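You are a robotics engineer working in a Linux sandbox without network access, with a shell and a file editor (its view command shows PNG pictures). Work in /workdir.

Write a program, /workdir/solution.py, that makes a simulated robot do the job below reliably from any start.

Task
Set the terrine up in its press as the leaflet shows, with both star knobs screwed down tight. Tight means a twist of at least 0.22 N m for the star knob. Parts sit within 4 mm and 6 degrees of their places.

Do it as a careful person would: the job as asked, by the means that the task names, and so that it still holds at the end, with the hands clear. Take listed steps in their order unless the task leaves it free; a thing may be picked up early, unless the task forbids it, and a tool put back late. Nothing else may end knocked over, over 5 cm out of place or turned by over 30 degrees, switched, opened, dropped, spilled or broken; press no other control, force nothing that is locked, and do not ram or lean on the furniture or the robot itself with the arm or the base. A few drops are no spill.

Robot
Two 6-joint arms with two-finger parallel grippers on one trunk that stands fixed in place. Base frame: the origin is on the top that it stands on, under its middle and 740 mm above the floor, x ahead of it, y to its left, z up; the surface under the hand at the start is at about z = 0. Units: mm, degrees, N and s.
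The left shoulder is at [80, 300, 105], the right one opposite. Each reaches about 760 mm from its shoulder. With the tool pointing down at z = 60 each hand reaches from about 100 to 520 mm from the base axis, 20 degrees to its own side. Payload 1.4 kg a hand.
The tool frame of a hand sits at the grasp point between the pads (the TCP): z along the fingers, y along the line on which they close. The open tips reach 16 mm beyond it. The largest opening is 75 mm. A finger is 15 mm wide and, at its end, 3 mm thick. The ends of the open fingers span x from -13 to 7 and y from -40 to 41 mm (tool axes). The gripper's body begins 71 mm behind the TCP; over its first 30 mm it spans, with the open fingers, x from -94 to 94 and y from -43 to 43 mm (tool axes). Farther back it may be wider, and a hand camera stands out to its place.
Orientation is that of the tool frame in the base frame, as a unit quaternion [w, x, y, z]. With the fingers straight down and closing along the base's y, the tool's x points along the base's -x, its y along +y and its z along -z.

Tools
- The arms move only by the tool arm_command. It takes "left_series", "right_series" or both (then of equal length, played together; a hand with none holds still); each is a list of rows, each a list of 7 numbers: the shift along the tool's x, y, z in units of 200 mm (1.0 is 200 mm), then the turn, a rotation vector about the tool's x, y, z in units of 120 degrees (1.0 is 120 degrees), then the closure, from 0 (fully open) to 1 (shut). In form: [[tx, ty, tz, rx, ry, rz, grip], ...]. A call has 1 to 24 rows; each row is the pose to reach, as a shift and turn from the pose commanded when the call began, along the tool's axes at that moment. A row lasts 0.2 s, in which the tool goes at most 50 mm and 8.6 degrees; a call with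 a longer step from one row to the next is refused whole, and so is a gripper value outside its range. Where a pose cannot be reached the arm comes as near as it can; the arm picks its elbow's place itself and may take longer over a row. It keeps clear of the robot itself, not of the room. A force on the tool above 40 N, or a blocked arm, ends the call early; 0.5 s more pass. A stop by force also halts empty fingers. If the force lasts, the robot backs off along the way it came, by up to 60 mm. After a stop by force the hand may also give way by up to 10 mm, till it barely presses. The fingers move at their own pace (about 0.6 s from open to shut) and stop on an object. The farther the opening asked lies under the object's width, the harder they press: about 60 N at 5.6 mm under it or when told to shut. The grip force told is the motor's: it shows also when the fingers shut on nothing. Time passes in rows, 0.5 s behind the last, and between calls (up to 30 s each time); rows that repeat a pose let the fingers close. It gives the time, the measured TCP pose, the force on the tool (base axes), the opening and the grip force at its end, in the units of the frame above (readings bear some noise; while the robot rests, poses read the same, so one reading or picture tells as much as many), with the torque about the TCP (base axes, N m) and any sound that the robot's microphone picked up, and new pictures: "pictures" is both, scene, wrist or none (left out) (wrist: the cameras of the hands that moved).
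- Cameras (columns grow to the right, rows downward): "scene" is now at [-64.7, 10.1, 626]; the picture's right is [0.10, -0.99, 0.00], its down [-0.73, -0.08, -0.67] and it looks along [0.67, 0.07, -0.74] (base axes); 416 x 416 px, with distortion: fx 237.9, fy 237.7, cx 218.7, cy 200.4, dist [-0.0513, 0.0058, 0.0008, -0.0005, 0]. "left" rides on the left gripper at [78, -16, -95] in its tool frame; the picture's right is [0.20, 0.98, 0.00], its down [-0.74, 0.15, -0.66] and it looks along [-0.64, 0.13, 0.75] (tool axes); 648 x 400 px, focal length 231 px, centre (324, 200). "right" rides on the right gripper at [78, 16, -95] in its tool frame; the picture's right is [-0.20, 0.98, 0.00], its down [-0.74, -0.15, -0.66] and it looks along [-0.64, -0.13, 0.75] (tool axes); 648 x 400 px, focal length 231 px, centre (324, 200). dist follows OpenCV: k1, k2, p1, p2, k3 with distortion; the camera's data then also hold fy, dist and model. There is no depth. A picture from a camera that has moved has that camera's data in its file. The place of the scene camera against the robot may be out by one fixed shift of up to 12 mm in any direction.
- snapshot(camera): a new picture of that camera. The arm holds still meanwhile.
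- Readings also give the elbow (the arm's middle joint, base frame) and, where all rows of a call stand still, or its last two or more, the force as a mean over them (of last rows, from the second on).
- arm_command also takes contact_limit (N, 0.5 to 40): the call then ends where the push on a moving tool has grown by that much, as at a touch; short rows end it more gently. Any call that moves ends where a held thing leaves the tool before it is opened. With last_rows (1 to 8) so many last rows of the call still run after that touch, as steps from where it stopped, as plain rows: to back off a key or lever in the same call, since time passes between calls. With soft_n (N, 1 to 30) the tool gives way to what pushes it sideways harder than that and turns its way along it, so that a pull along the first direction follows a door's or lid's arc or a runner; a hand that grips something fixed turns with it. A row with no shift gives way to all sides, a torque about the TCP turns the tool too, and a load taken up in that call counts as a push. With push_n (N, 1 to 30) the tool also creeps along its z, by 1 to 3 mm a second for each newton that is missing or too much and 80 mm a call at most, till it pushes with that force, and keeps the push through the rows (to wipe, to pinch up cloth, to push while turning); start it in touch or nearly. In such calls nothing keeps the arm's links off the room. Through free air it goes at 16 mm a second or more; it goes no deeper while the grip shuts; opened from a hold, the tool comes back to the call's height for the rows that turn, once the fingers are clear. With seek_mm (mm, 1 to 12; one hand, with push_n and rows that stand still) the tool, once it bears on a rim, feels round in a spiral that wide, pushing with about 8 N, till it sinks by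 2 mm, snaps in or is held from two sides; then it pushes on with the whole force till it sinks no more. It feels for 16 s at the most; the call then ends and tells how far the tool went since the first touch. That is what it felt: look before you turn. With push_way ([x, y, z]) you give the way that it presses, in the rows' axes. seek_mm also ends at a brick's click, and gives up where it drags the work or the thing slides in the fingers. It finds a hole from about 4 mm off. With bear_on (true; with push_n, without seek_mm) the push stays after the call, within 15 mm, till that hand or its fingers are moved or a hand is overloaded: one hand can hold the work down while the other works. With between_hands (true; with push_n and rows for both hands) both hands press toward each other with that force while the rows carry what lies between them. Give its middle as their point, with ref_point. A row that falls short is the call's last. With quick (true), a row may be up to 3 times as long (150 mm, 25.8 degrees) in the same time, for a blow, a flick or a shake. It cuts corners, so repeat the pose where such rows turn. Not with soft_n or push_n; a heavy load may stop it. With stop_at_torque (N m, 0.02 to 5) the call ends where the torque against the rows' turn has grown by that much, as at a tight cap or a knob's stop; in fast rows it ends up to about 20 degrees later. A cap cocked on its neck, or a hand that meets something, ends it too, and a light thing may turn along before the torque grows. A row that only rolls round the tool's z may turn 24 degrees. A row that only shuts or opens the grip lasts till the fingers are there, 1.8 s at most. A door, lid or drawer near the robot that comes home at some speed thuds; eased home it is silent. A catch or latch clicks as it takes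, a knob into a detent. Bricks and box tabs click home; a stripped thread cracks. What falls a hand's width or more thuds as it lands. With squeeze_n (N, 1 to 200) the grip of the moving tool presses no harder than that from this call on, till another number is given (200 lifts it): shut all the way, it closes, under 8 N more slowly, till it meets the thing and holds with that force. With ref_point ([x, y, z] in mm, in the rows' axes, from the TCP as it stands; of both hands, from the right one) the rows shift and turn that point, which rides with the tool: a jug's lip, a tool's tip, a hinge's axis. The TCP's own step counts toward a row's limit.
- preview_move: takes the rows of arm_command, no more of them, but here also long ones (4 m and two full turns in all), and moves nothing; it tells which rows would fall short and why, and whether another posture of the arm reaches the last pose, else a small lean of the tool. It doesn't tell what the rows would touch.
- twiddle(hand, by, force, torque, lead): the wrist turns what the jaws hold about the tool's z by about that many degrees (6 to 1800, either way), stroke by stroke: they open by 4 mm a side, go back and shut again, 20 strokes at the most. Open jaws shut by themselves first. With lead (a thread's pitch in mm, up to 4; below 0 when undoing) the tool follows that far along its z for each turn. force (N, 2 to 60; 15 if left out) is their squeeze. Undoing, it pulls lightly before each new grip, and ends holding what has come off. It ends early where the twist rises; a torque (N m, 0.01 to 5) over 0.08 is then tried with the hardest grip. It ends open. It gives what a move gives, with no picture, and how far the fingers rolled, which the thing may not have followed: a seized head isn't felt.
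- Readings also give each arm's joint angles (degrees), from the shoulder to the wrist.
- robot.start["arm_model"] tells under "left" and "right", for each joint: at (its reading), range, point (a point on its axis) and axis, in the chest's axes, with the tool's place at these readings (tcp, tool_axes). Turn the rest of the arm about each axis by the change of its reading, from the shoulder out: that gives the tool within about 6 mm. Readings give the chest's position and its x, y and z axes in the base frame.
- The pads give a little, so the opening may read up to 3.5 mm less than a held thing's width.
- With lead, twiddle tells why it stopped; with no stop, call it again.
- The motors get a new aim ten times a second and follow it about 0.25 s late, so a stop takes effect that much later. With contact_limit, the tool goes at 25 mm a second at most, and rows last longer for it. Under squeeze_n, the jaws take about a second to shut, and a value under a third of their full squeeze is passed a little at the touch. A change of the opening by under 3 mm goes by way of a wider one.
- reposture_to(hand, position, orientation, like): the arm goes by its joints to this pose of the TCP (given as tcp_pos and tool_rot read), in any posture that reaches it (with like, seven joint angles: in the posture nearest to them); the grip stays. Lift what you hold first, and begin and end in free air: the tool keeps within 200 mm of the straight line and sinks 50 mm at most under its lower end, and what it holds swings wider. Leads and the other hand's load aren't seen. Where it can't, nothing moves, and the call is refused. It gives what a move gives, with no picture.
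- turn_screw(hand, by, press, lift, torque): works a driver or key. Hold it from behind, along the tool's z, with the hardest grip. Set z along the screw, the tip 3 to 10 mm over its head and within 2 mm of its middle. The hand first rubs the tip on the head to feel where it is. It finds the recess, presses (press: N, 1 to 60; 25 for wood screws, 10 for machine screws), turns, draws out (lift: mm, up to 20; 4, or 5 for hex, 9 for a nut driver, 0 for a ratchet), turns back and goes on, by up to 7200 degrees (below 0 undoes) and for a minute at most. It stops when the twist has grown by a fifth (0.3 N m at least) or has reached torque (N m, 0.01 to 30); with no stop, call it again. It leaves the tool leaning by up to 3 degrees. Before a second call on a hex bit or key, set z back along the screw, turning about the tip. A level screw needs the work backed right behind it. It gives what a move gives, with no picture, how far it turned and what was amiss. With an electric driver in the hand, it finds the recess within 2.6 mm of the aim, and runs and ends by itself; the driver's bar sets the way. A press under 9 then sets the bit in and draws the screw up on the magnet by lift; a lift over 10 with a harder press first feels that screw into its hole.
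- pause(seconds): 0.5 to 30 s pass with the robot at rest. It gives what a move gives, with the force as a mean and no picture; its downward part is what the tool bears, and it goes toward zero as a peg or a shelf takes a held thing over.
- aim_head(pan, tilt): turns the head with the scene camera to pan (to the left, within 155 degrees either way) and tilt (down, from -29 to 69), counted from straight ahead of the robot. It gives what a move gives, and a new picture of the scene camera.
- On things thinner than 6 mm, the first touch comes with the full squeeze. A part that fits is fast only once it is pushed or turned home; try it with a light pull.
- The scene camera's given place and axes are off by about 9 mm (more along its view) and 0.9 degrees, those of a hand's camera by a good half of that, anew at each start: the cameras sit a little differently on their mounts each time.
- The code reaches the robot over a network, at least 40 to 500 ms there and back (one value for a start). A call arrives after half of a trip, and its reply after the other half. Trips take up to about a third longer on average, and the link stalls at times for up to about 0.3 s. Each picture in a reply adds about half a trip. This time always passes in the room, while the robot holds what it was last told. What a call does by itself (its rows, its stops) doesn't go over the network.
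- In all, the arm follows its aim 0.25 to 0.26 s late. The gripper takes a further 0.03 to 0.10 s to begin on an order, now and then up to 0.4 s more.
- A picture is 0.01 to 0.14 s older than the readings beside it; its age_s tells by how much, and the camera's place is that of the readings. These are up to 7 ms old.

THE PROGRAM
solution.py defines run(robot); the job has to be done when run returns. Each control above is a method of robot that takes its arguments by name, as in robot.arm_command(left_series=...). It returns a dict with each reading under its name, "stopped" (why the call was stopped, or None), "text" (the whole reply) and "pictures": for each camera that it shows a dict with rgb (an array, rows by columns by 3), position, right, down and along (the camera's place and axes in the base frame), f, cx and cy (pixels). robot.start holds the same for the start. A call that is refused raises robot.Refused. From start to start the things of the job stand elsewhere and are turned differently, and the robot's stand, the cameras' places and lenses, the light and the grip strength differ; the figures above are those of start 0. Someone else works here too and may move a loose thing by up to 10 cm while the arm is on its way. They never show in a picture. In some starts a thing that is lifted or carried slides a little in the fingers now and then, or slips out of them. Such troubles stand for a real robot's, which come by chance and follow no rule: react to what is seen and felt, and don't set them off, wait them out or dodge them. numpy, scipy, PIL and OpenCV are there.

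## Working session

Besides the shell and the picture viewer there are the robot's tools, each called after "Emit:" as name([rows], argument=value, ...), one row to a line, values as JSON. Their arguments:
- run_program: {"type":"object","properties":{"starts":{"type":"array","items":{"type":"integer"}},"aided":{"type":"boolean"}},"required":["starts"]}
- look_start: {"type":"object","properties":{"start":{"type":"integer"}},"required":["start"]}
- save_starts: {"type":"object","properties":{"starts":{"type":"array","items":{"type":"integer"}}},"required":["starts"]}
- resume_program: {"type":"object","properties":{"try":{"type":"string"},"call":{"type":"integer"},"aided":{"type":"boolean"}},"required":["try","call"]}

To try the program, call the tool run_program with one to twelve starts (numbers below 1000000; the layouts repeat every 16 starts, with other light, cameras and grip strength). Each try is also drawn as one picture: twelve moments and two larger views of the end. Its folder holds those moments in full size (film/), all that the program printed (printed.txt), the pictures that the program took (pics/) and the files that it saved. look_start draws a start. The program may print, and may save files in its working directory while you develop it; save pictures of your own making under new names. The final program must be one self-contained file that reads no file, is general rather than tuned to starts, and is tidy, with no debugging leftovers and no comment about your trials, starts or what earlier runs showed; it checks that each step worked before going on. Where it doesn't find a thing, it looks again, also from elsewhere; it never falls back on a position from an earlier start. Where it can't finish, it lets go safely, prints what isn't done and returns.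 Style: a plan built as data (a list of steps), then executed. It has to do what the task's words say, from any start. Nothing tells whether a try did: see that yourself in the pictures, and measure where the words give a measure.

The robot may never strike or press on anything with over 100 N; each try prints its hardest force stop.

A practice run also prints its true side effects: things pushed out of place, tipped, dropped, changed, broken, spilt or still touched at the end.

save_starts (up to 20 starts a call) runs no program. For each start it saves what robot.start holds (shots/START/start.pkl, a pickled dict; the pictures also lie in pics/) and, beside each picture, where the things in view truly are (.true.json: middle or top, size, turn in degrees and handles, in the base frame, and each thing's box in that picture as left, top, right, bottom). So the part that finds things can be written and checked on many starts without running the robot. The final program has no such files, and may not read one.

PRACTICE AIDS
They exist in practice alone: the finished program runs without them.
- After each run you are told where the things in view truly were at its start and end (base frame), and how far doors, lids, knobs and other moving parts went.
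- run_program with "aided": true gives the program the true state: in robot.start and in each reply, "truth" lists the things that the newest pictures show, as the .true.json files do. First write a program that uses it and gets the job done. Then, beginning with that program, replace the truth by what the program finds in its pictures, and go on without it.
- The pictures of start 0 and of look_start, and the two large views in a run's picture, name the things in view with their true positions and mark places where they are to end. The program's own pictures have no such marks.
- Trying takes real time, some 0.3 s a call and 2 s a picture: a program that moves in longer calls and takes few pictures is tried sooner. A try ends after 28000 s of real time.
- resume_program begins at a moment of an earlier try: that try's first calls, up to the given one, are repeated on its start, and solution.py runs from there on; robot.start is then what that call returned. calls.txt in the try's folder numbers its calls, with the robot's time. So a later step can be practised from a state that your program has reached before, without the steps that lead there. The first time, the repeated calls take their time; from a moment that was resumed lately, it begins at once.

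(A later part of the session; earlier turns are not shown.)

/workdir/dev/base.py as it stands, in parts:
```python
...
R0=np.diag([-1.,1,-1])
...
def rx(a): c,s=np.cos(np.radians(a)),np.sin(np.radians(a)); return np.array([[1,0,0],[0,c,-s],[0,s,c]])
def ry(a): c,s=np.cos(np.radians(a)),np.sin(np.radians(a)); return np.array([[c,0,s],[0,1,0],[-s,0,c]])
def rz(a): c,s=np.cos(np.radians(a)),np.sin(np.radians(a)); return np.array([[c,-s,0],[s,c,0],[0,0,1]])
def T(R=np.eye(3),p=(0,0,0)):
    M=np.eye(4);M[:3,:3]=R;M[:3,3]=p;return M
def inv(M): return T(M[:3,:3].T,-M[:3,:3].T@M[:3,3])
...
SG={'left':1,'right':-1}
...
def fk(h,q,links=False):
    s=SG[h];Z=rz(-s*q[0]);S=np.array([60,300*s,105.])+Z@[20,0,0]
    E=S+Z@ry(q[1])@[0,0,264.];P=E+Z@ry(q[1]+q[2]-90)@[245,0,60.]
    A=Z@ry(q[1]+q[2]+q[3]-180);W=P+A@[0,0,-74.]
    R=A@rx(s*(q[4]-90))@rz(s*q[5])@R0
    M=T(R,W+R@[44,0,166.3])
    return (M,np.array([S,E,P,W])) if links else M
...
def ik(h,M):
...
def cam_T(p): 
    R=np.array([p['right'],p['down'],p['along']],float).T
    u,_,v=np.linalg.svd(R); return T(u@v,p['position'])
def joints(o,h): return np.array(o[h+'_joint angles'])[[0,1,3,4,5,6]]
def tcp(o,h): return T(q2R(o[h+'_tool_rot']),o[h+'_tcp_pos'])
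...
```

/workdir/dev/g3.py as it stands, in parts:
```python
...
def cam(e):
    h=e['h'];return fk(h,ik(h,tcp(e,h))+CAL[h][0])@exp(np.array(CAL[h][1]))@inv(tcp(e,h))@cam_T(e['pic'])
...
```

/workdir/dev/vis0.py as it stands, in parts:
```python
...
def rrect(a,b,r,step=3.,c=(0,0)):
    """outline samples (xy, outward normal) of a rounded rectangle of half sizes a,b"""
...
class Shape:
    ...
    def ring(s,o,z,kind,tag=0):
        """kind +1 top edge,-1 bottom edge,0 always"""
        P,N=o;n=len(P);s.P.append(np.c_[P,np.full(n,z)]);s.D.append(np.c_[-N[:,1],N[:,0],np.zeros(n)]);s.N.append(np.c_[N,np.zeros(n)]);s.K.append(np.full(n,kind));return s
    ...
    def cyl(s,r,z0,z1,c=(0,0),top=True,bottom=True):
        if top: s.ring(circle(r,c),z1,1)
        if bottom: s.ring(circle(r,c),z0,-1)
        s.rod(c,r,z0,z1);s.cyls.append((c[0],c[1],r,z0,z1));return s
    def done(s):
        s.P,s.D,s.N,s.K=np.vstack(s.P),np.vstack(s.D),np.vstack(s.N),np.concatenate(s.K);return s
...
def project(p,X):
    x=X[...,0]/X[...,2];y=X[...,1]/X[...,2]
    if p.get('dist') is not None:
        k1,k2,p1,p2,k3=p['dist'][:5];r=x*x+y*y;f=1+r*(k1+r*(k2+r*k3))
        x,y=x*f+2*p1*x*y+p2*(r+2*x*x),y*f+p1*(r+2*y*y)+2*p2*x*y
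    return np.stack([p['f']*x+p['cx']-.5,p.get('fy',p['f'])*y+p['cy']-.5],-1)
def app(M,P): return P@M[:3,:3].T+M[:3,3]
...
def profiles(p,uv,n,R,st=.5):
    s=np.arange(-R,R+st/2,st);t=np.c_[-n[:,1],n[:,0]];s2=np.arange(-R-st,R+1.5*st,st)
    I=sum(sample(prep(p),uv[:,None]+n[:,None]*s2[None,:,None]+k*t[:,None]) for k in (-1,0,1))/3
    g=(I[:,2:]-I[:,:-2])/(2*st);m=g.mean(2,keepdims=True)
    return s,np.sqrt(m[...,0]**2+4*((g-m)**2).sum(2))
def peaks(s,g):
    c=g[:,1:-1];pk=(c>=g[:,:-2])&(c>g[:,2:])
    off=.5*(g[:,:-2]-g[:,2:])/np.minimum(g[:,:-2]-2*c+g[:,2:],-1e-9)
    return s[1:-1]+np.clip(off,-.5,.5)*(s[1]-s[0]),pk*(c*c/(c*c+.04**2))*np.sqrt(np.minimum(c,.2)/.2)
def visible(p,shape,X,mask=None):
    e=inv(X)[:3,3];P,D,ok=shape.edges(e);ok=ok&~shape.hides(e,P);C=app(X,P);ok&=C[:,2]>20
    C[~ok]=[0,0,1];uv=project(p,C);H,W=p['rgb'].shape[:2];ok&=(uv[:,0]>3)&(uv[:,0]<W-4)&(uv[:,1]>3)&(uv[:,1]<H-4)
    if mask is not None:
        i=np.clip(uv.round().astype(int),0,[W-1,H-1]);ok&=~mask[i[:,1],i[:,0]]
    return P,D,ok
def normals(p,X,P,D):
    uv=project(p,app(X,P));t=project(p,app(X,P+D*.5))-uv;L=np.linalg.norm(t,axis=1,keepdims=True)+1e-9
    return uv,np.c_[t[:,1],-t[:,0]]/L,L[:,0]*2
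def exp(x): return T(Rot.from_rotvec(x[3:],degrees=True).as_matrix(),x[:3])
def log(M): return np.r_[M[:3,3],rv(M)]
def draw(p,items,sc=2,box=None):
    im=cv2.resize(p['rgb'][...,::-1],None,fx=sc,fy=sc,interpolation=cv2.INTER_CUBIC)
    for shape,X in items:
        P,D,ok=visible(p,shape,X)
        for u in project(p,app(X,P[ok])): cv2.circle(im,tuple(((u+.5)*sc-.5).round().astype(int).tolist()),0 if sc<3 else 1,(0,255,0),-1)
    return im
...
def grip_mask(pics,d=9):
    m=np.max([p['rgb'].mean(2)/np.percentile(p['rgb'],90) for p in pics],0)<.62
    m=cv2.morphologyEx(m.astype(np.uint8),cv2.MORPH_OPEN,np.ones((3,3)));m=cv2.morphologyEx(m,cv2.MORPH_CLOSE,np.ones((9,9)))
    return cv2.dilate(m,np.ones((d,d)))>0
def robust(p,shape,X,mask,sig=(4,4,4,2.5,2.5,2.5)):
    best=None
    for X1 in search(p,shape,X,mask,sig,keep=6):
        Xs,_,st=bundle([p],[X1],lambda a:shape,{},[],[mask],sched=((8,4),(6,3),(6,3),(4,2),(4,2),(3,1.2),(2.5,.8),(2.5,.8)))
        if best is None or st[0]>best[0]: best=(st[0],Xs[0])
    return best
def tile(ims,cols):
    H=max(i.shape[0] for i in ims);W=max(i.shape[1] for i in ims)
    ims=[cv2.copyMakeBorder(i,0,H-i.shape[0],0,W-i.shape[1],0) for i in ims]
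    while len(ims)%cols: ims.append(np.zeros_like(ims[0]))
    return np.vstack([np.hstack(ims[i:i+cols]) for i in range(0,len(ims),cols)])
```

```bash
cd /workdir/dev; cat > c1.py <<'EOF'
from vis0 import *
import sys
from scipy.optimize import least_squares
def press():
    s=Shape();s.ring(rrect(135,57.85,1),10,1);s.boxes.append(([-135,-58,0],[135,58,10]))
    for i in (-1,1):
        s.cyl(6.9,10,110,(i*118.5,0),bottom=False).cyl(3.8,110,133.4,(i*118.5,0),bottom=False)
    return s.done()
sh=press();OUT={}
for st in (6,7,9,11):
    L=[e for e in pickle.load(open(f'../runs/008_start{st}/log.pkl','rb')) if e['kind']=='pic' and e['tag']=='terrine press']
    for h in SG:
        E=[e for e in L if e['h']==h]
        t=[t for e in E for t in e['truth'] if t['name']=='terrine press'][0];W=T(rz(t['yaw']),[*t['centre'][:2],0])
        mk=grip_mask([e['pic'] for e in E]);R=[];ims=[]
        for e in E:
            sc,X=robust(e['pic'],sh,inv(cam_T(e['pic']))@W,mk);R.append((e,X,sc))
        print(st,h,[r[2] for r in R],flush=True)
        OUT[st,h]=(W,[({k:v for k,v in e.items() if k!='pic'},cam_T(e['pic']),X,sc) for e,X,sc in R])
        cv2.imwrite(f'../v/c_{st}_{h}.png',tile([cv2.resize(draw(e['pic'],[(sh,X)],1),None,fx=.6,fy=.6,interpolation=cv2.INTER_AREA) for e,X,sc in R],4))
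pickle.dump(OUT,open('c1.pkl','wb'))
EOF
time python3 c1.py
```

```text
6 left [0.73, 0.61, 0.72, 0.62, 0.83, 0.75, 0.66, 0.71, 0.66, 0.68, 0.68, 0.79, 0.73, 0.74, 0.75, 0.74, 0.85, 0.74]
6 right [0.79, 0.76, 0.71, 0.73, 0.74, 0.8, 0.75, 0.75, 0.73, 0.65, 0.45, 0.77, 0.73, 0.7, 0.69, 0.83, 0.8, 0.84]
7 left [0.71, 0.69, 0.65, 0.6, 0.63, 0.65, 0.73, 0.66, 0.63, 0.67, 0.65, 0.66, 0.72, 0.65, 0.68, 0.63, 0.8, 0.84]
7 right [0.81, 0.82, 0.82, 0.79, 0.81, 0.79, 0.78, 0.77, 0.77, 0.72, 0.76, 0.75, 0.76, 0.75, 0.82, 0.78, 0.71, 0.81]
9 left [0.58, 0.63, 0.75, 0.74, 0.62, 0.71, 0.67, 0.67, 0.71, 0.65, 0.72, 0.65, 0.77, 0.85, 0.83, 0.53, 0.82, 0.71]
9 right [0.84, 0.77, 0.82, 0.86, 0.85, 0.87, 0.87, 0.81, 0.8, 0.77, 0.84, 0.76, 0.75, 0.78, 0.78, 0.88, 0.93, 0.87]
11 left [0.71, 0.78, 0.63, 0.71, 0.7, 0.71, 0.7, 0.74, 0.7, 0.67, 0.73, 0.73, 0.72, 0.74, 0.74, 0.78, 0.76, 0.76]
11 right [0.69, 0.75, 0.81, 0.71, 0.74, 0.78, 0.83, 0.67, 0.7, 0.74, 0.73, 0.76, 0.7, 0.83, 0.79, 0.7, 0.67, 0.8]
real	1m53.355s
user	1m39.574s
sys	0m12.353s
```

```bash
cd /workdir/dev; cat > c2.py <<'EOF'
from vis0 import *
from scipy.optimize import least_squares
OUT=pickle.load(open('c1.pkl','rb'))
def grav(h,q):
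    def U(q):
        M,l=fk(h,q,True);return 9.8e-3*(1.5*(l[0,2]+l[1,2])/2+1.0*(l[1,2]+l[2,2])/2+.45*l[2,2]+.4*l[3,2]+.7*app(M,np.array([-35,0,-95.]))[2])
    return np.array([(U(q+np.eye(6)[j]*.01)-U(q))/np.radians(.01) for j in range(6)])
D={}
for (st,h),(W,R) in OUT.items():
    D[st,h]=[]
    for e,C,X,sc in R:
        q=ik(h,tcp(e,h));qc=ik(h,e['cmd'])
        D[st,h].append((q,grav(h,q),qc-q,inv(tcp(e,h))@C,X))
if __name__=='__main__':
 for st in (6,7,9,11):
  W0=OUT[st,'left'][0]
  for use in ('off','sag','sag+bl'):
    def res(x):
        r=[];W=W0@T(rz(x[50]),[x[48],x[49],0]);pr=[]
        for k,h in enumerate(SG):
            y=x[24*k:24*k+24]
            for q,g,d,N,X in D[st,h]:
                C=fk(h,q+y[:6]-('sag' in use)*y[12:18]*g+('bl' in use)*y[18:24]*d)@exp(y[6:12])@N
                r.append(log(inv(W)@C@X)*[1,1,1,3,3,3])
            pr+=[y[:6]/3,y[6:9]/6,y[9:12]/1.5,y[12:18]*.5,y[18:24]]
        return np.r_[np.ravel(r),np.concatenate(pr),x[48:]*3]
    o=least_squares(res,np.zeros(51),loss='soft_l1')
    for k,h in enumerate(SG):
        y=o.x[24*k:24*k+24];r=o.fun[108*k:108*k+108].reshape(-1,6)
        print(st,h[0],use,y[:6],y[6:12],y[12:18] if 'sag' in use else '',y[18:] if 'bl' in use else '','mad',np.median(abs(r),0)*1.5/[1,1,1,3,3,3])
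    print('   ',o.x[48:],o.cost)
EOF
time python3 c2.py
```

```text
6 l off [-0.37 -0.25  0.12  0.41 -2.56  2.53] [-0.41 -2.63 -0.7  -0.27  0.22 -0.38]   mad [1.22 0.43 0.58 0.32 0.7  0.17]
6 r off [-1.    0.93  0.63  3.34  2.41 -1.3 ] [-1.96  3.08  2.77  0.2   0.07 -0.45]   mad [0.86 2.07 1.54 0.38 0.3  0.17]
    [ 7.26 -0.88 -0.95] 126.88496764617256
6 l sag [-0.44 -0.2   0.34 -0.15 -2.58  2.5 ] [-0.64 -2.49 -3.17 -0.21  0.25 -0.38] [-0.   -0.    0.07 -0.17 -1.04  0.64]  mad [1.26 0.41 0.62 0.24 0.48 0.16]
6 r sag [-0.99  1.25 -0.94  4.05  2.44 -1.31] [-1.74  3.15  5.71  0.19  0.1  -0.45] [ 0.   -0.03  0.14  0.03  1.16  0.22]  mad [0.79 2.   1.63 0.29 0.25 0.12]
    [ 6.86 -0.5  -0.92] 116.19664833897612
6 l sag+bl [-0.44 -0.16  0.35 -0.21 -2.55  2.54] [-0.55 -2.57 -3.28 -0.24  0.23 -0.38] [-0.   -0.01  0.07 -0.08 -1.2   0.65] [-0.44  0.23  0.11 -0.03 -0.13 -0.16] mad [1.24 0.39 0.54 0.25 0.5  0.14]
6 r sag+bl [-0.95  1.35 -0.67  4.22  2.46 -1.31] [-1.8   3.01  6.25  0.2   0.11 -0.45] [ 0.   -0.05  0.07 -0.11  1.29  0.  ] [-0.57  0.06  0.18  0.07 -0.01 -0.12] mad [0.91 1.3  1.4  0.24 0.31 0.1 ]
    [ 6.61 -0.4  -0.9 ] 104.90073205409841
7 l off [ 0.32 -0.17  0.71  1.14  0.95 -1.52] [ 1.23  2.97  0.99 -0.   -0.53  0.21]   mad [0.9  0.94 0.73 0.16 0.16 0.14]
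7 r off [-1.68  0.53 -0.51  4.16 -2.45  0.07] [-2.39  3.8  -2.43 -0.36 -0.25 -0.14]   mad [1.03 1.2  1.96 0.23 0.42 0.25]
    [-0.1   6.64 -0.14] 128.38209712740405
7 l sag [ 0.28 -0.2   0.5   1.04  0.95 -1.54] [ 1.16  3.04  0.95  0.01 -0.52  0.21] [ 0.    0.01  0.04  0.06 -0.17  0.07]  mad [1.11 0.77 0.67 0.13 0.21 0.17]
7 r sag [-1.69  0.69 -4.96  5.14 -2.41  0.06] [-2.04  3.81  0.36 -0.37 -0.28 -0.14] [-0.    0.01  0.65 -0.27  0.74  0.3 ]  mad [0.8  1.22 1.35 0.29 0.35 0.24]
    [-0.03  6.12 -0.14] 121.86929403116038
7 l sag+bl [ 0.28 -0.08  0.55  1.07  0.95 -1.48] [ 1.16  2.97  1.08  0.01 -0.52  0.21] [-0.   -0.    0.01  0.07 -0.23 -0.01] [-0.2   0.   -0.03 -0.   -0.03 -0.13] mad [0.76 0.77 0.58 0.12 0.19 0.17]
7 r sag+bl [-1.77  0.64 -5.46  4.91 -2.5  -0.05] [-1.9   3.44 -0.34 -0.29 -0.25 -0.16] [-0.    0.02  0.76 -0.01  0.86  0.36] [-0.21 -0.08 -0.02  0.29  0.01  0.02] mad [0.91 1.25 0.88 0.28 0.4  0.28]
    [-0.04  5.91 -0.1 ] 114.02809572536972
9 l off [-0.72  0.46 -0.85  2.01 -0.4  -3.85] [ 7.21  0.51  1.93 -0.36  0.36  0.61]   mad [1.49 0.64 1.1  0.58 0.66 0.24]
9 r off [ 0.02  0.14  0.27 -0.26 -0.26 -1.41] [-2.71  4.84 -0.37 -0.13  0.01 -0.53]   mad [0.89 0.85 1.78 0.49 0.36 0.19]
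    [-0.98 -0.32  0.22] 108.3716840565996
9 l sag [-0.63  1.02 -1.13  1.84 -0.39 -3.85] [ 7.24  0.73  1.06 -0.34  0.32  0.6 ] [ 0.   -0.09  0.07 -0.18 -0.55 -0.45]  mad [1.61 0.67 0.84 0.67 0.5  0.2 ]
9 r sag [-0.03 -0.16  0.18 -0.23 -0.24 -1.41] [-2.62  4.84  0.15 -0.13  0.01 -0.53] [-0.    0.02  0.03  0.09  0.31 -0.24]  mad [1.   0.74 1.35 0.47 0.29 0.17]
    [-0.3  -0.14  0.16] 103.3447536804905
9 l sag+bl [-0.62  1.03 -0.75  1.95 -0.4  -3.87] [ 7.52  0.95  1.26 -0.37  0.28  0.58] [-0.   -0.08 -0.02 -0.24  0.01 -0.13] [-0.02  0.17  0.2  -0.05  0.22 -0.2 ] mad [1.22 0.53 0.74 0.57 0.43 0.22]
9 r sag+bl [-0.01 -0.12  0.36 -0.19 -0.23 -1.26] [-2.78  5.01  0.26 -0.1  -0.01 -0.5 ] [-0.    0.02 -0.01  0.12  0.44 -0.45] [-0.22 -0.09 -0.12 -0.15  0.07 -0.32] mad [1.19 0.47 1.39 0.48 0.33 0.16]
    [-0.27 -0.02  0.11] 93.20814311788496
11 l off [-0.93  0.39  0.37  0.73 -0.94 -0.31] [-7.57 -2.4   3.12 -0.28  0.63  0.18]   mad [1.32 0.63 1.45 0.48 0.32 0.23]
11 r off [-0.46  0.23  0.17 -0.41 -1.96 -2.88] [ 6.09  5.72 -0.82 -0.03  0.42 -0.82]   mad [0.99 0.61 1.54 0.62 0.43 0.23]
    [-0.32  0.13  0.76] 90.2951448663726
11 l sag [-0.92  0.57 -0.16  0.93 -0.93 -0.29] [-7.46 -2.48  3.75 -0.29  0.62  0.18] [-0.   -0.02  0.05  0.    0.17  0.6 ]  mad [1.21 0.62 1.35 0.52 0.38 0.23]
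11 r sag [-0.47  0.04 -0.74 -0.36 -1.96 -2.9 ] [ 5.98  5.76 -0.9  -0.02  0.46 -0.82] [ 0.    0.03  0.19 -0.19  0.01 -0.1 ]  mad [1.12 0.81 1.31 0.59 0.4  0.25]
    [-0.15  0.13  0.76] 88.02938578447859
11 l sag+bl [-0.89  0.77  0.04  0.96 -0.92 -0.25] [-7.21 -2.43  3.68 -0.3   0.67  0.17] [-0.   -0.06  0.01 -0.1   0.5   0.83] [-0.41  0.24 -0.03 -0.02  0.1  -0.22] mad [0.63 0.48 1.16 0.44 0.37 0.13]
11 r sag+bl [-0.43  0.02 -0.03 -0.4  -1.94 -2.76] [ 6.22  5.87 -1.11 -0.03  0.42 -0.81] [ 0.    0.05  0.04 -0.07  0.12 -0.2 ] [-0.45 -0.16  0.1  -0.01  0.01 -0.3 ] mad [0.79 0.8  1.61 0.55 0.36 0.16]
    [-0.14  0.2   0.74] 73.24397888338406
real	0m54.668s
user	1m8.070s
sys	0m0.206s
```

View /workdir/v/c_7_left.png

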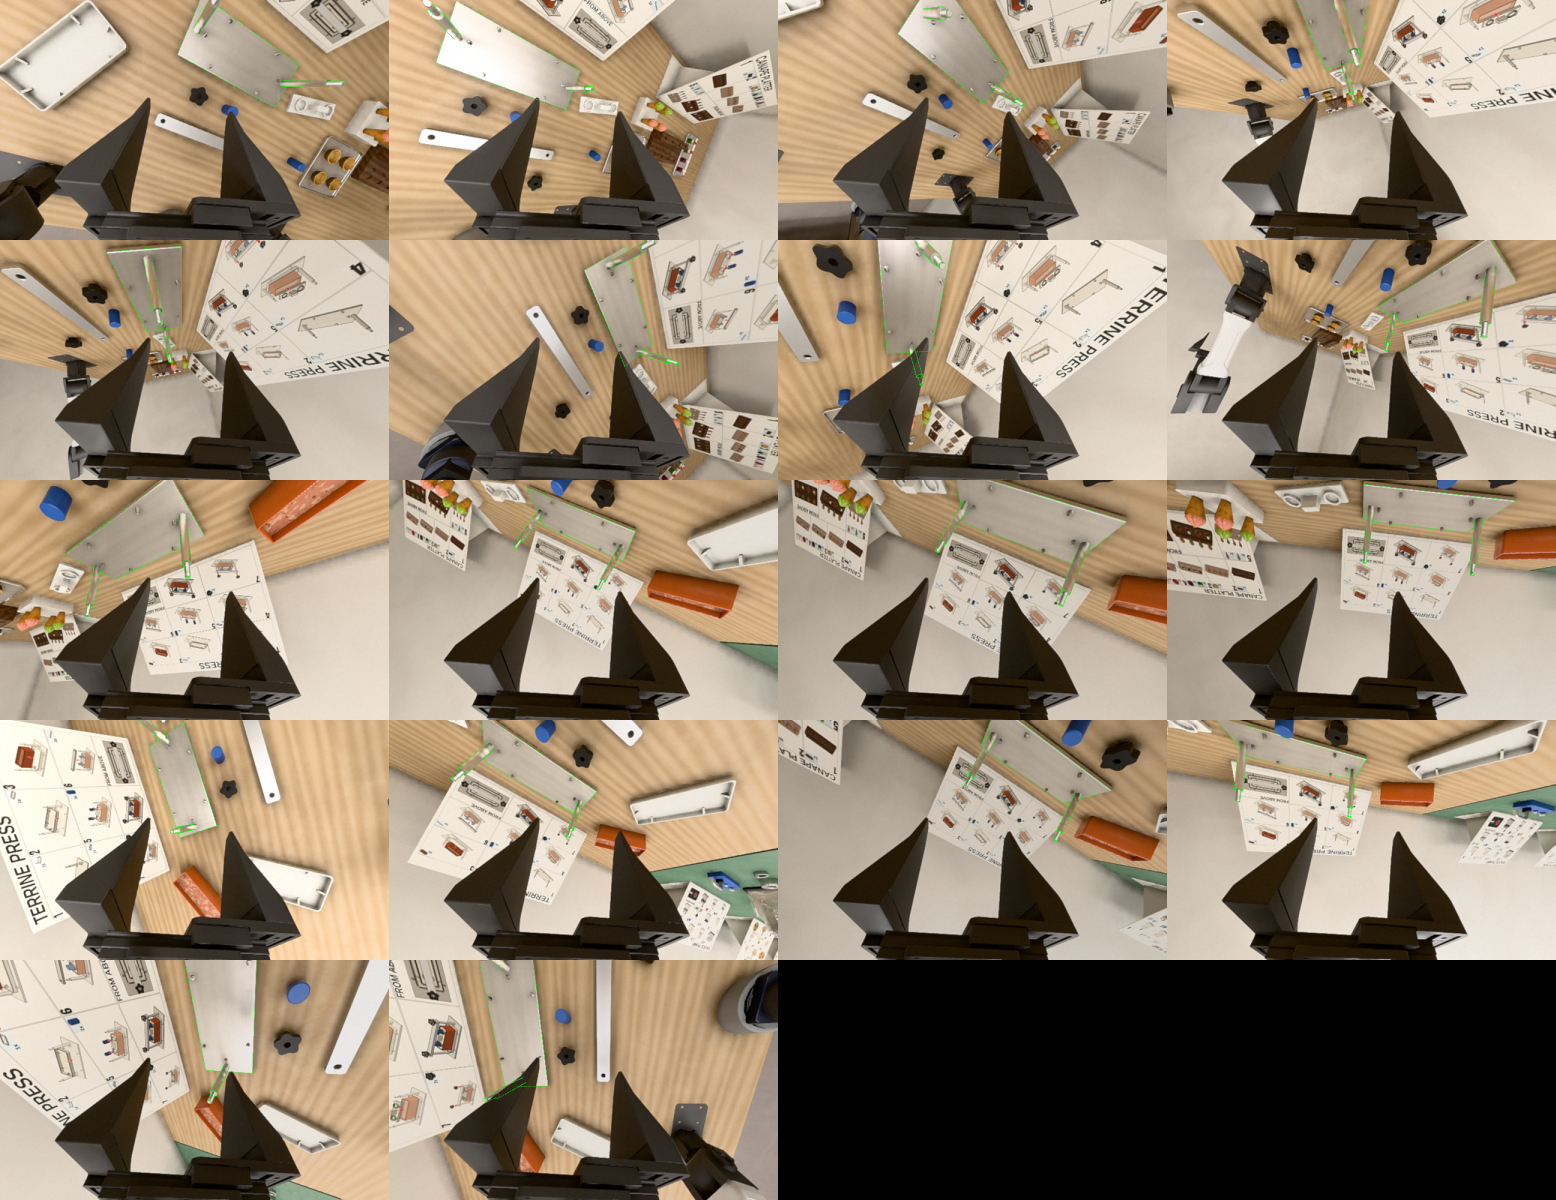

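```bash
cd /workdir/dev; cat > c3.py <<'EOF'
from vis0 import *
OUT=pickle.load(open('c1.pkl','rb'))
def press():
    s=Shape();s.ring(rrect(135,57.85,1),10,1);s.boxes.append(([-135,-58,0],[135,58,10]))
    for i in (-1,1):
        s.cyl(6.9,10,110,(i*118.5,0),bottom=False).cyl(3.8,110,133.4,(i*118.5,0),bottom=False)
    return s.done()
sh=press();D={}
for st in (6,7,9,11):
    A=pickle.load(open(f'../runs/008_start{st}/log.pkl','rb'))
    for h in SG:
        E=[(i,e) for i,e in enumerate(A) if e['kind']=='pic' and e['tag']=='terrine press' and e['h']==h];mk=grip_mask([e['pic'] for i,e in E]);D[st,h]=[]
        for (i,e),(_,C,X,sc) in zip(E,OUT[st,h][1]):
            if sc<.55: continue
            p=e['pic'];P,Dd,ok=visible(p,sh,X,mk);P,Dd=P[ok],Dd[ok];uv,nr,L=normals(p,X,P,Dd);pos,w=peaks(*profiles(p,uv,nr,2.5))
            w=w*np.exp(-pos**2/2/.8**2);k=w.argmax(1);r=pos[np.arange(len(k)),k];w=w.max(1)*np.minimum(L,1);g=w>.1
            q=ik(h,tcp(e,h));mv=[m for m in A[:i] if m['kind']=='move' and m['h']==h]
            D[st,h].append(dict(q=q,qc=ik(h,e['cmd']),dq=mv[-1]['q']-mv[-2]['q'],N=inv(tcp(e,h))@C,P=P[g],u=((uv+nr*r[:,None])-[323.5,199.5])[g],n=nr[g],w=w[g],X=X,rms=np.sqrt((w*r*r).sum()/w.sum()),tcp=tcp(e,h),qr=joints(e,h)))
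pickle.dump((D,{k:v[0] for k,v in OUT.items()}),open('c3.pkl','wb'))
EOF
python3 c3.py; cat > c4.py <<'EOF'
import os;os.environ['OPENBLAS_NUM_THREADS']='1'
from vis0 import *
from scipy.optimize import least_squares
D,WW=pickle.load(open('c3.pkl','rb'))
def grav(h,q):
    def U(q):
        M,l=fk(h,q,True);return 9.8e-3*(1.5*(l[0,2]+l[1,2])/2+1.0*(l[1,2]+l[2,2])/2+.45*l[2,2]+.4*l[3,2]+.7*app(M,np.array([-35,0,-95.]))[2])
    return np.array([(U(q+np.eye(6)[j]*.01)-U(q))/np.radians(.01) for j in range(6)])
for k in D:
    for e in D[k]: e['g']=grav(k[1],e['q'])
print(np.array([e['g'] for e in D[6,'left']]).std(0),np.array([e['g'] for e in D[6,'left']]).mean(0))
names=dict(sag=(6,.3),sgn=(6,.3),bl=(6,.3),gain=(6,.01),f=(1,.01),c=(2,3),k1=(1,.01),base=(6,2),dq=(6,.3))
def fit(k,use,W=None):
    st,h=k;sz=[('off',6,3),('mt',6,5),('W',3,30)]+[(u,*names[u]) for u in use]
    def res(x):
        v={};i=0
        for n,m,s in sz: v[n]=x[i:i+m]*s;i+=m
        g=lambda n:v.get(n,np.zeros(names[n][0]));r=[]
        Wp=WW[k]@T(rz(v['W'][2]/10),[*v['W'][:2],0])
        for e in D[k]:
            q=e['q']+v['off']-g('sag')*e['g']-g('sgn')*np.tanh(e['g']*10)+g('bl')*np.sign(e['qc']-e['q'])+g('gain')*(e['q']-[0,30,70,70,90,0])+g('dq')*np.sign(e['dq'])
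            B=T(p=[60,300*SG[h],0]);C=B@exp(g('base')*[1,1,1,.2,.2,.2])@inv(B)@fk(h,q)@exp(v['mt']*[1,1,1,.2,.2,.2])@e['N'];X=app(inv(C)@Wp,e['P']);u=X[:,:2]/X[:,2:]
            u=u*(1+g('k1')*(u*u).sum(1,keepdims=True))*231.4*(1+g('f'))+g('c')
            r.append(((u-e['u'])*e['n']).sum(1)*np.sqrt(e['w']))
        return np.r_[np.concatenate(r),x*1.5]
    n=sum(s[1] for s in sz);o=least_squares(res,np.zeros(n),method='lm');i=0;s=''
    for nm,m,sc in sz:
        if nm in use or nm=='W': s+=' %s %s'%(nm,o.x[i:i+m]*sc*(100 if sc<.02 else 1))
        i+=m
    return np.sqrt((o.fun[:-n]**2).sum()/sum(e['w'].sum() for e in D[k])),s
if __name__=='__main__':
  print('floor',[round(float(np.mean([e['rms'] for e in D[k]])),3) for k in D])
  for use in [[]]+[[u] for u in names]:
    R=[fit(k,use) for k in D];print(use,np.array([r[0] for r in R]).round(3).tolist(),flush=True)
    if use and use[0] in('f','k1','c','bl','dq','sgn','gain'):
        for r in R: print('     ',r[1])
EOF
time python3 c4.py
```

```text
[0.   2.4  0.22 0.18 0.2  0.02] [ 0.   -3.44 -5.13 -0.4   0.04  0.  ]
floor [0.294, 0.304, 0.31, 0.303, 0.303, 0.274, 0.337, 0.312]
[] [0.669, 0.943, 0.742, 2.934, 0.782, 0.848, 0.909, 0.864]
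['sag'] [0.637, 0.851, 0.684, 2.508, 0.749, 0.821, 0.866, 0.838]
['sgn'] [0.659, 0.816, 0.738, 2.903, 0.746, 0.831, 0.861, 0.86]
       W [ 5.9  -1.1  -2.92] sgn [ 0.   -0.    0.    0.21 -0.07  0.23]
       W [ 9.33 -9.67 -4.25] sgn [0.   0.   0.01 0.01 0.33 0.5 ]
       W [0.76 5.69 3.27] sgn [ 0.    0.    0.   -0.01 -0.04 -0.14]
       W [7.86 2.77 3.07] sgn [ 0.    0.03 -0.04  2.17 -0.23  0.54]
       W [-1.14 -5.88 -0.02] sgn [ 0.    0.03  0.    0.12  0.18 -0.22]
       W [-1.    0.29  0.19] sgn [ 0.    0.   -0.    0.26  0.03 -0.6 ]
       W [ 1.29 -6.46  3.19] sgn [ 0.    0.    0.   -0.1   0.2   0.03]
       W [-1.61  1.36  4.25] sgn [ 0.    0.35 -0.   -0.   -0.03  0.15]
['bl'] [0.593, 0.782, 0.599, 2.561, 0.762, 0.729, 0.727, 0.81]
       W [ 5.75 -1.24 -2.62] bl [-0.07  0.11  0.05 -0.03  0.    0.1 ]
       W [ 7.46 -9.16 -4.36] bl [-0.08 -0.02  0.03  0.03  0.02  0.04]
       W [0.69 5.94 3.26] bl [-0.06  0.03 -0.01 -0.04  0.03 -0.11]
       W [3.7  7.37 5.3 ] bl [-0.15 -0.04 -0.08  0.3   0.18  0.34]
       W [-0.73 -5.26 -0.04] bl [ 0.01  0.13  0.06 -0.    0.05  0.07]
       W [-1.79  0.97 -0.24] bl [-0.09  0.08  0.03 -0.    0.02 -0.19]
       W [ 1.34 -6.23  1.64] bl [-0.11  0.08  0.01  0.01  0.05 -0.02]
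       W [-1.83  2.3   4.96] bl [-0.04 -0.05  0.04  0.01  0.04  0.02]
['gain'] [0.621, 0.803, 0.66, 2.196, 0.748, 0.792, 0.82, 0.834]
       W [ 5.91 -2.1  -3.14] gain [ 0.26  1.38  0.63  0.11  0.13 -0.11]
       W [ 8.55 -8.43 -5.69] gain [-0.57  0.44  0.42  0.69 -1.02 -0.07]
       W [1.46 6.35 2.78] gain [ 0.06  1.28  0.51 -0.21  0.07  0.02]
       W [ 17.72 -17.32  -0.11] gain [-3.43  1.62  5.43 -3.   -1.71  0.08]
       W [-0.91 -5.55 -0.31] gain [ 0.05 -0.54 -0.12 -0.33 -0.61  0.14]
       W [-0.66  0.98  0.73] gain [-0.14  0.71  0.5  -0.13 -0.25  0.14]
       W [ 1.7  -4.92  3.79] gain [-0.43  0.4   0.3  -0.59 -1.2   0.04]
       W [-2.07  2.03  4.75] gain [ 0.05  0.49  0.28 -0.47 -0.17 -0.03]
['f'] [0.66, 0.943, 0.741, 2.92, 0.778, 0.847, 0.89, 0.863]
       W [ 5.88 -1.52 -2.66] f [0.65]
       W [ 7.39 -9.42 -4.4 ] f [0.08]
       W [0.94 5.82 3.23] f [0.28]
       W [7.25 3.76 2.64] f [1.79]
       W [-0.85 -5.41 -0.14] f [-0.47]
       W [-1.17  0.38  0.15] f [-0.34]
       W [ 2.02 -5.99  3.07] f [-0.85]
       W [-1.57  1.35  4.18] f [-0.2]
['c'] [0.668, 0.942, 0.734, 2.92, 0.78, 0.816, 0.887, 0.853]
       W [ 5.9  -1.44 -2.68] c [-0.02 -0.52]
       W [ 7.36 -9.39 -4.33] c [-0.34 -0.18]
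       W [0.76 5.97 3.62] c [-0.9  0.2]
       W [7.13 3.82 2.77] c [-2.18  1.11]
       W [-0.76 -5.44  0.12] c [-0.38  0.16]
       W [-1.1   0.73  0.78] c [-1.24 -2.75]
       W [ 1.81 -5.72  2.47] c [ 0.75 -1.75]
       W [-1.37  1.56  4.68] c [-0.72 -1.19]
['k1'] [0.667, 0.938, 0.742, 2.906, 0.776, 0.842, 0.907, 0.857]
       W [ 5.83 -1.37 -2.75] k1 [-0.23]
       W [ 7.39 -9.5  -4.49] k1 [0.46]
       W [0.91 5.79 3.24] k1 [-0.05]
       W [6.81 4.14 3.07] k1 [1.49]
       W [-1.01 -5.35 -0.21] k1 [-0.26]
       W [-1.24  0.44  0.14] k1 [-0.37]
       W [ 1.94 -5.93  3.05] k1 [-0.16]
       W [-1.6   1.36  4.06] k1 [-0.29]
['base'] [0.475, 0.74, 0.69, 2.903, 0.619, 0.763, 0.738, 0.627]
['dq'] [0.63, 0.795, 0.499, 2.768, 0.678, 0.552, 0.658, 0.73]
       W [ 6.29 -0.65 -2.21] dq [-0.09 -0.03  0.   -0.02 -0.02  0.07]
       W [ 8.43 -9.88 -5.09] dq [-0.08 -0.09 -0.12 -0.02  0.02  0.11]
       W [0.35 5.72 4.09] dq [-0.13 -0.01 -0.03 -0.04 -0.05 -0.07]
       W [6.01 5.01 4.05] dq [-0.03  0.18  0.11  0.17  0.35  0.17]
       W [-0.41 -4.51 -0.51] dq [-0.18 -0.09  0.   -0.01 -0.05  0.03]
       W [-1.12  0.72  0.64] dq [-0.13  0.21  0.15  0.01 -0.03 -0.06]
       W [ 2.13 -5.66  2.26] dq [-0.14  0.05 -0.   -0.01 -0.   -0.1 ]
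       W [-1.49  2.41  5.54] dq [-0.12 -0.02  0.04 -0.02 -0.02 -0.  ]
real	0m31.072s
user	0m30.458s
sys	0m0.390s
```

```bash
cd /workdir/dev; cat > c5.py <<'EOF'
import os;os.environ['OPENBLAS_NUM_THREADS']='1'
from c4 import *
import c4
def fke(h,q,E):
    s=SG[h];M=T(p=[60,300*s,105])@exp(E[0])@T(rz(-s*q[0]))@T(p=[20,0,0])@exp(E[1])@T(ry(q[1]))@T(p=[0,0,264])@exp(E[2])@T(ry(q[2]-90))@T(p=[245,0,60])@exp(E[3])@T(ry(q[3]-90))@T(p=[0,0,-74])@exp(E[4])@T(rx(s*(q[4]-90)))@exp(E[5])@T(rz(s*q[5])@R0)@T(p=[44,0,166.3])
    return M
names.update(bp=(3,3),br=(3,.3),lp=(15,1.),lr=(15,.3),ecc=(12,.3),d1=(1,.3),bx=(2,4),ll=(2,2))
D[7,'right']=[e for e in D[7,'right']]
def fit(k,use,W=None,show=False):
    st,h=k;sz=[('off',6,3),('mt',6,5),('W',3,.5)]+[(u,*names[u]) for u in use]
    def res(x,per=False):
        v={};i=0
        for n,m,s in sz: v[n]=x[i:i+m]*s;i+=m
        g=lambda n:v.get(n,np.zeros(names[n][0]));r=[]
        Wp=WW[k]@T(rz(v['W'][2]),[*v['W'][:2],0]);E=np.c_[np.r_[g('bp'),g('lp')].reshape(6,3),np.r_[g('br'),g('lr')].reshape(6,3)]
        E[0,:2]+=g('bx');E[2,2]+=g('ll')[0];E[3,0]+=g('ll')[1]
        for e in D[k]:
            q=e['q']+v['off']-g('sag')*e['g']-g('sgn')*np.tanh(e['g']*10)+g('bl')*np.sign(e['qc']-e['q'])+g('dq')*np.sign(e['dq'])+g('ecc')[:6]*np.sin(np.radians(e['q']))+g('ecc')[6:]*np.cos(np.radians(e['q']))
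            q[0]+=g('d1')[0]*np.sign(e['dq'][0])
            C=fke(h,q,E)@exp(v['mt']*[1,1,1,.1,.1,.1])@e['N'];X=app(inv(C)@Wp,e['P']);u=X[:,:2]/X[:,2:]*231.4*(1+g('f'))
            r.append(((u-e['u'])*e['n']).sum(1)*np.sqrt(e['w']))
        if per: return np.array([np.sqrt((a*a).sum()/e['w'].sum()) for a,e in zip(r,D[k])])
        return np.r_[np.concatenate(r),x*2]
    n=sum(s[1] for s in sz);o=least_squares(res,np.zeros(n),method='lm');i=0;s=''
    for nm,m,sc in sz:
        if nm in use: s+=' %s %s'%(nm,o.x[i:i+m]*sc*(100 if sc<.02 else 1))
        i+=m
    return np.sqrt((o.fun[:-n]**2).sum()/sum(e['w'].sum() for e in D[k])),s,res(o.x,True)
if __name__=='__main__':
  r=fit((7,'right'),[])[2];print(r);D[7,'right'].pop(r.argmax())
  for use in [['d1'],['d1','bp'],['d1','bp','br'],['d1','bp','ll'],['d1','bp','lp'],['d1','bp','lr'],['d1','bp','ecc'],['d1','bp','br','sag','dq'],['d1','bp','br','sag','dq','lp','lr']]:
    R=[fit(k,use) for k in D];print(use,np.array([r[0] for r in R]).round(3).tolist(),flush=True)
    if use in (['d1','bp','br'],['d1','bp','ll'],['d1','bp','br','sag','dq']):
        for r in R: print('     ',r[1])
EOF
time python3 c5.py
```

```text
[0.   2.4  0.22 0.18 0.2  0.02] [ 0.   -3.44 -5.13 -0.4   0.04  0.  ]
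[2.69 1.08 0.72 2.14 2.67 2.09 1.64 1.71 3.08 1.38 1.02 6.57 6.1  2.13 1.91 2.89 1.86 1.48]
['d1'] [0.64, 0.881, 0.565, 1.084, 0.713, 0.619, 0.669, 0.768]
['d1', 'bp'] [0.633, 0.823, 0.538, 1.029, 0.7, 0.617, 0.662, 0.763]
['d1', 'bp', 'br'] [0.424, 0.595, 0.472, 1.009, 0.512, 0.487, 0.443, 0.481]
       d1 [-0.08] bp [-0.22  2.57 -0.22] br [ 0.3  -0.8   0.01]
       d1 [-0.09] bp [ 9.42  7.21 -2.27] br [-0.94 -0.49 -0.  ]
       d1 [-0.12] bp [ 4.37 -0.93  0.59] br [ 0.09 -0.54 -0.  ]
       d1 [-0.06] bp [7.98 3.21 3.4 ] br [-0.33 -0.19 -0.02]
       d1 [-0.14] bp [ 3.91 -1.61 -2.61] br [ 0.46 -0.73  0.  ]
       d1 [-0.13] bp [-0.38 -0.94 -1.46] br [-0.54 -0.5   0.  ]
       d1 [-0.13] bp [ 3.49  0.34 -1.6 ] br [ 0.56 -0.58  0.01]
       d1 [-0.12] bp [-2.35 -0.39 -2.17] br [-0.44 -0.86 -0.01]
['d1', 'bp', 'll'] [0.62, 0.82, 0.52, 0.99, 0.697, 0.539, 0.653, 0.734]
       d1 [-0.06] bp [0.9  2.29 1.61] ll [ 0.4  -1.59]
       d1 [-0.08] bp [ 8.94  7.42 -2.6 ] ll [ 0.04 -0.74]
       d1 [-0.11] bp [ 4.98 -1.46  1.02] ll [ 1.23 -1.22]
       d1 [-0.05] bp [9.27 4.16 6.49] ll [-3.02  0.17]
       d1 [-0.13] bp [ 4.02 -1.24 -1.02] ll [-0.01  0.76]
       d1 [-0.13] bp [-2.06 -2.92 -1.72] ll [2.41 0.46]
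       d1 [-0.14] bp [ 2.87  0.89 -1.86] ll [0.77 0.06]
       d1 [-0.12] bp [-2.66 -0.03  1.69] ll [ 0.28 -2.09]
['d1', 'bp', 'lp'] [0.547, 0.657, 0.48, 0.924, 0.615, 0.493, 0.549, 0.547]
['d1', 'bp', 'lr'] [0.578, 0.707, 0.449, 0.905, 0.637, 0.589, 0.637, 0.616]
['d1', 'bp', 'ecc'] [0.558, 0.681, 0.484, 0.939, 0.657, 0.5, 0.6, 0.675]
['d1', 'bp', 'br', 'sag', 'dq'] [0.382, 0.54, 0.385, 0.794, 0.477, 0.384, 0.407, 0.432]
       d1 [-0.06] bp [-0.25  2.65 -0.24] br [ 0.2  -0.96  0.01] sag [0.   0.02 0.06 0.19 0.51 0.07] dq [-0.06 -0.04 -0.01 -0.02 -0.04  0.04]
       d1 [-0.04] bp [10.02  8.32 -2.54] br [-0.64 -0.62 -0.  ] sag [ 0.    0.03  0.03 -0.14  0.49  0.15] dq [-0.04 -0.07 -0.08 -0.03  0.01  0.19]
       d1 [-0.07] bp [ 3.42 -0.03  1.61] br [-0.09 -0.76 -0.  ] sag [ 0.    0.01 -0.02  0.35  0.47 -0.02] dq [-0.07 -0.02 -0.01 -0.03 -0.07 -0.06]
       d1 [0.02] bp [ 7.6   2.62 -5.92] br [-0.33  0.16 -0.02] sag [ 0.   -0.02  0.93 -0.84  0.41  0.08] dq [ 0.02  0.01 -0.02 -0.05  0.17 -0.09]
       d1 [-0.09] bp [ 3.78 -1.58 -2.64] br [ 0.32 -0.87  0.  ] sag [ 0.   -0.    0.07  0.13  0.52 -0.06] dq [-0.09 -0.03 -0.01 -0.03 -0.05 -0.06]
       d1 [-0.07] bp [-0.73 -1.02  1.54] br [-0.43 -0.55  0.  ] sag [ 0.    0.02 -0.13  0.36  0.33 -0.06] dq [-0.07  0.18  0.15  0.02 -0.04 -0.04]
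       d1 [-0.07] bp [2.91 1.21 1.51] br [ 0.48 -0.71  0.01] sag [ 0.    0.01 -0.1   0.37  0.27 -0.02] dq [-0.07  0.03  0.04  0.02 -0.01 -0.08]
       d1 [-0.07] bp [-2.32 -0.21 -1.64] br [-0.34 -0.92 -0.01] sag [0.   0.02 0.07 0.11 0.26 0.02] dq [-0.07 -0.07 -0.02 -0.01 -0.06 -0.04]
['d1', 'bp', 'br', 'sag', 'dq', 'lp', 'lr'] [0.355, 0.446, 0.357, 0.712, 0.461, 0.362, 0.377, 0.404]
real	1m0.249s
user	0m58.790s
sys	0m0.820s
```

```bash
cd /workdir/dev; cat > k1.py <<'EOF'
from g3 import *
W={'drip tray':[304,355,10],'terrine mould':[557,241,30],'pressing plate':[565,-399,15],'bridge bar':[553,-83,6],'star knob':[290,-199,12],'pusher block':[399,-230,20]}
R={'drip tray':105,'terrine mould':95,'pressing plate':85,'bridge bar':140,'star knob':32,'pusher block':32}
ims=[]
for name,ks in [('drip tray',(0,1,2)),('terrine mould',(1,2)),('pressing plate',(0,1,2)),('bridge bar',(1,)),('star knob',(0,1,2))]:
    E=[e for e in L if e['tag']==name]
    for k in ks:
        e=E[k];c=app(inv(cam(e)),np.array(W[name],float));u=project(e['pic'],c);r=R[name]*231/c[2]*1.1
        M=np.array([[-2*r/400,0,u[0]+r],[0,-2*r/400,u[1]+r]])
        ims.append(cv2.warpAffine(e['pic']['rgb'][...,::-1].copy(),M,(400,400),flags=cv2.WARP_INVERSE_MAP|cv2.INTER_CUBIC))
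cv2.imwrite('../v/a.png',tile(ims,4))
EOF
python3 k1.py
```

```text
(no output)
```

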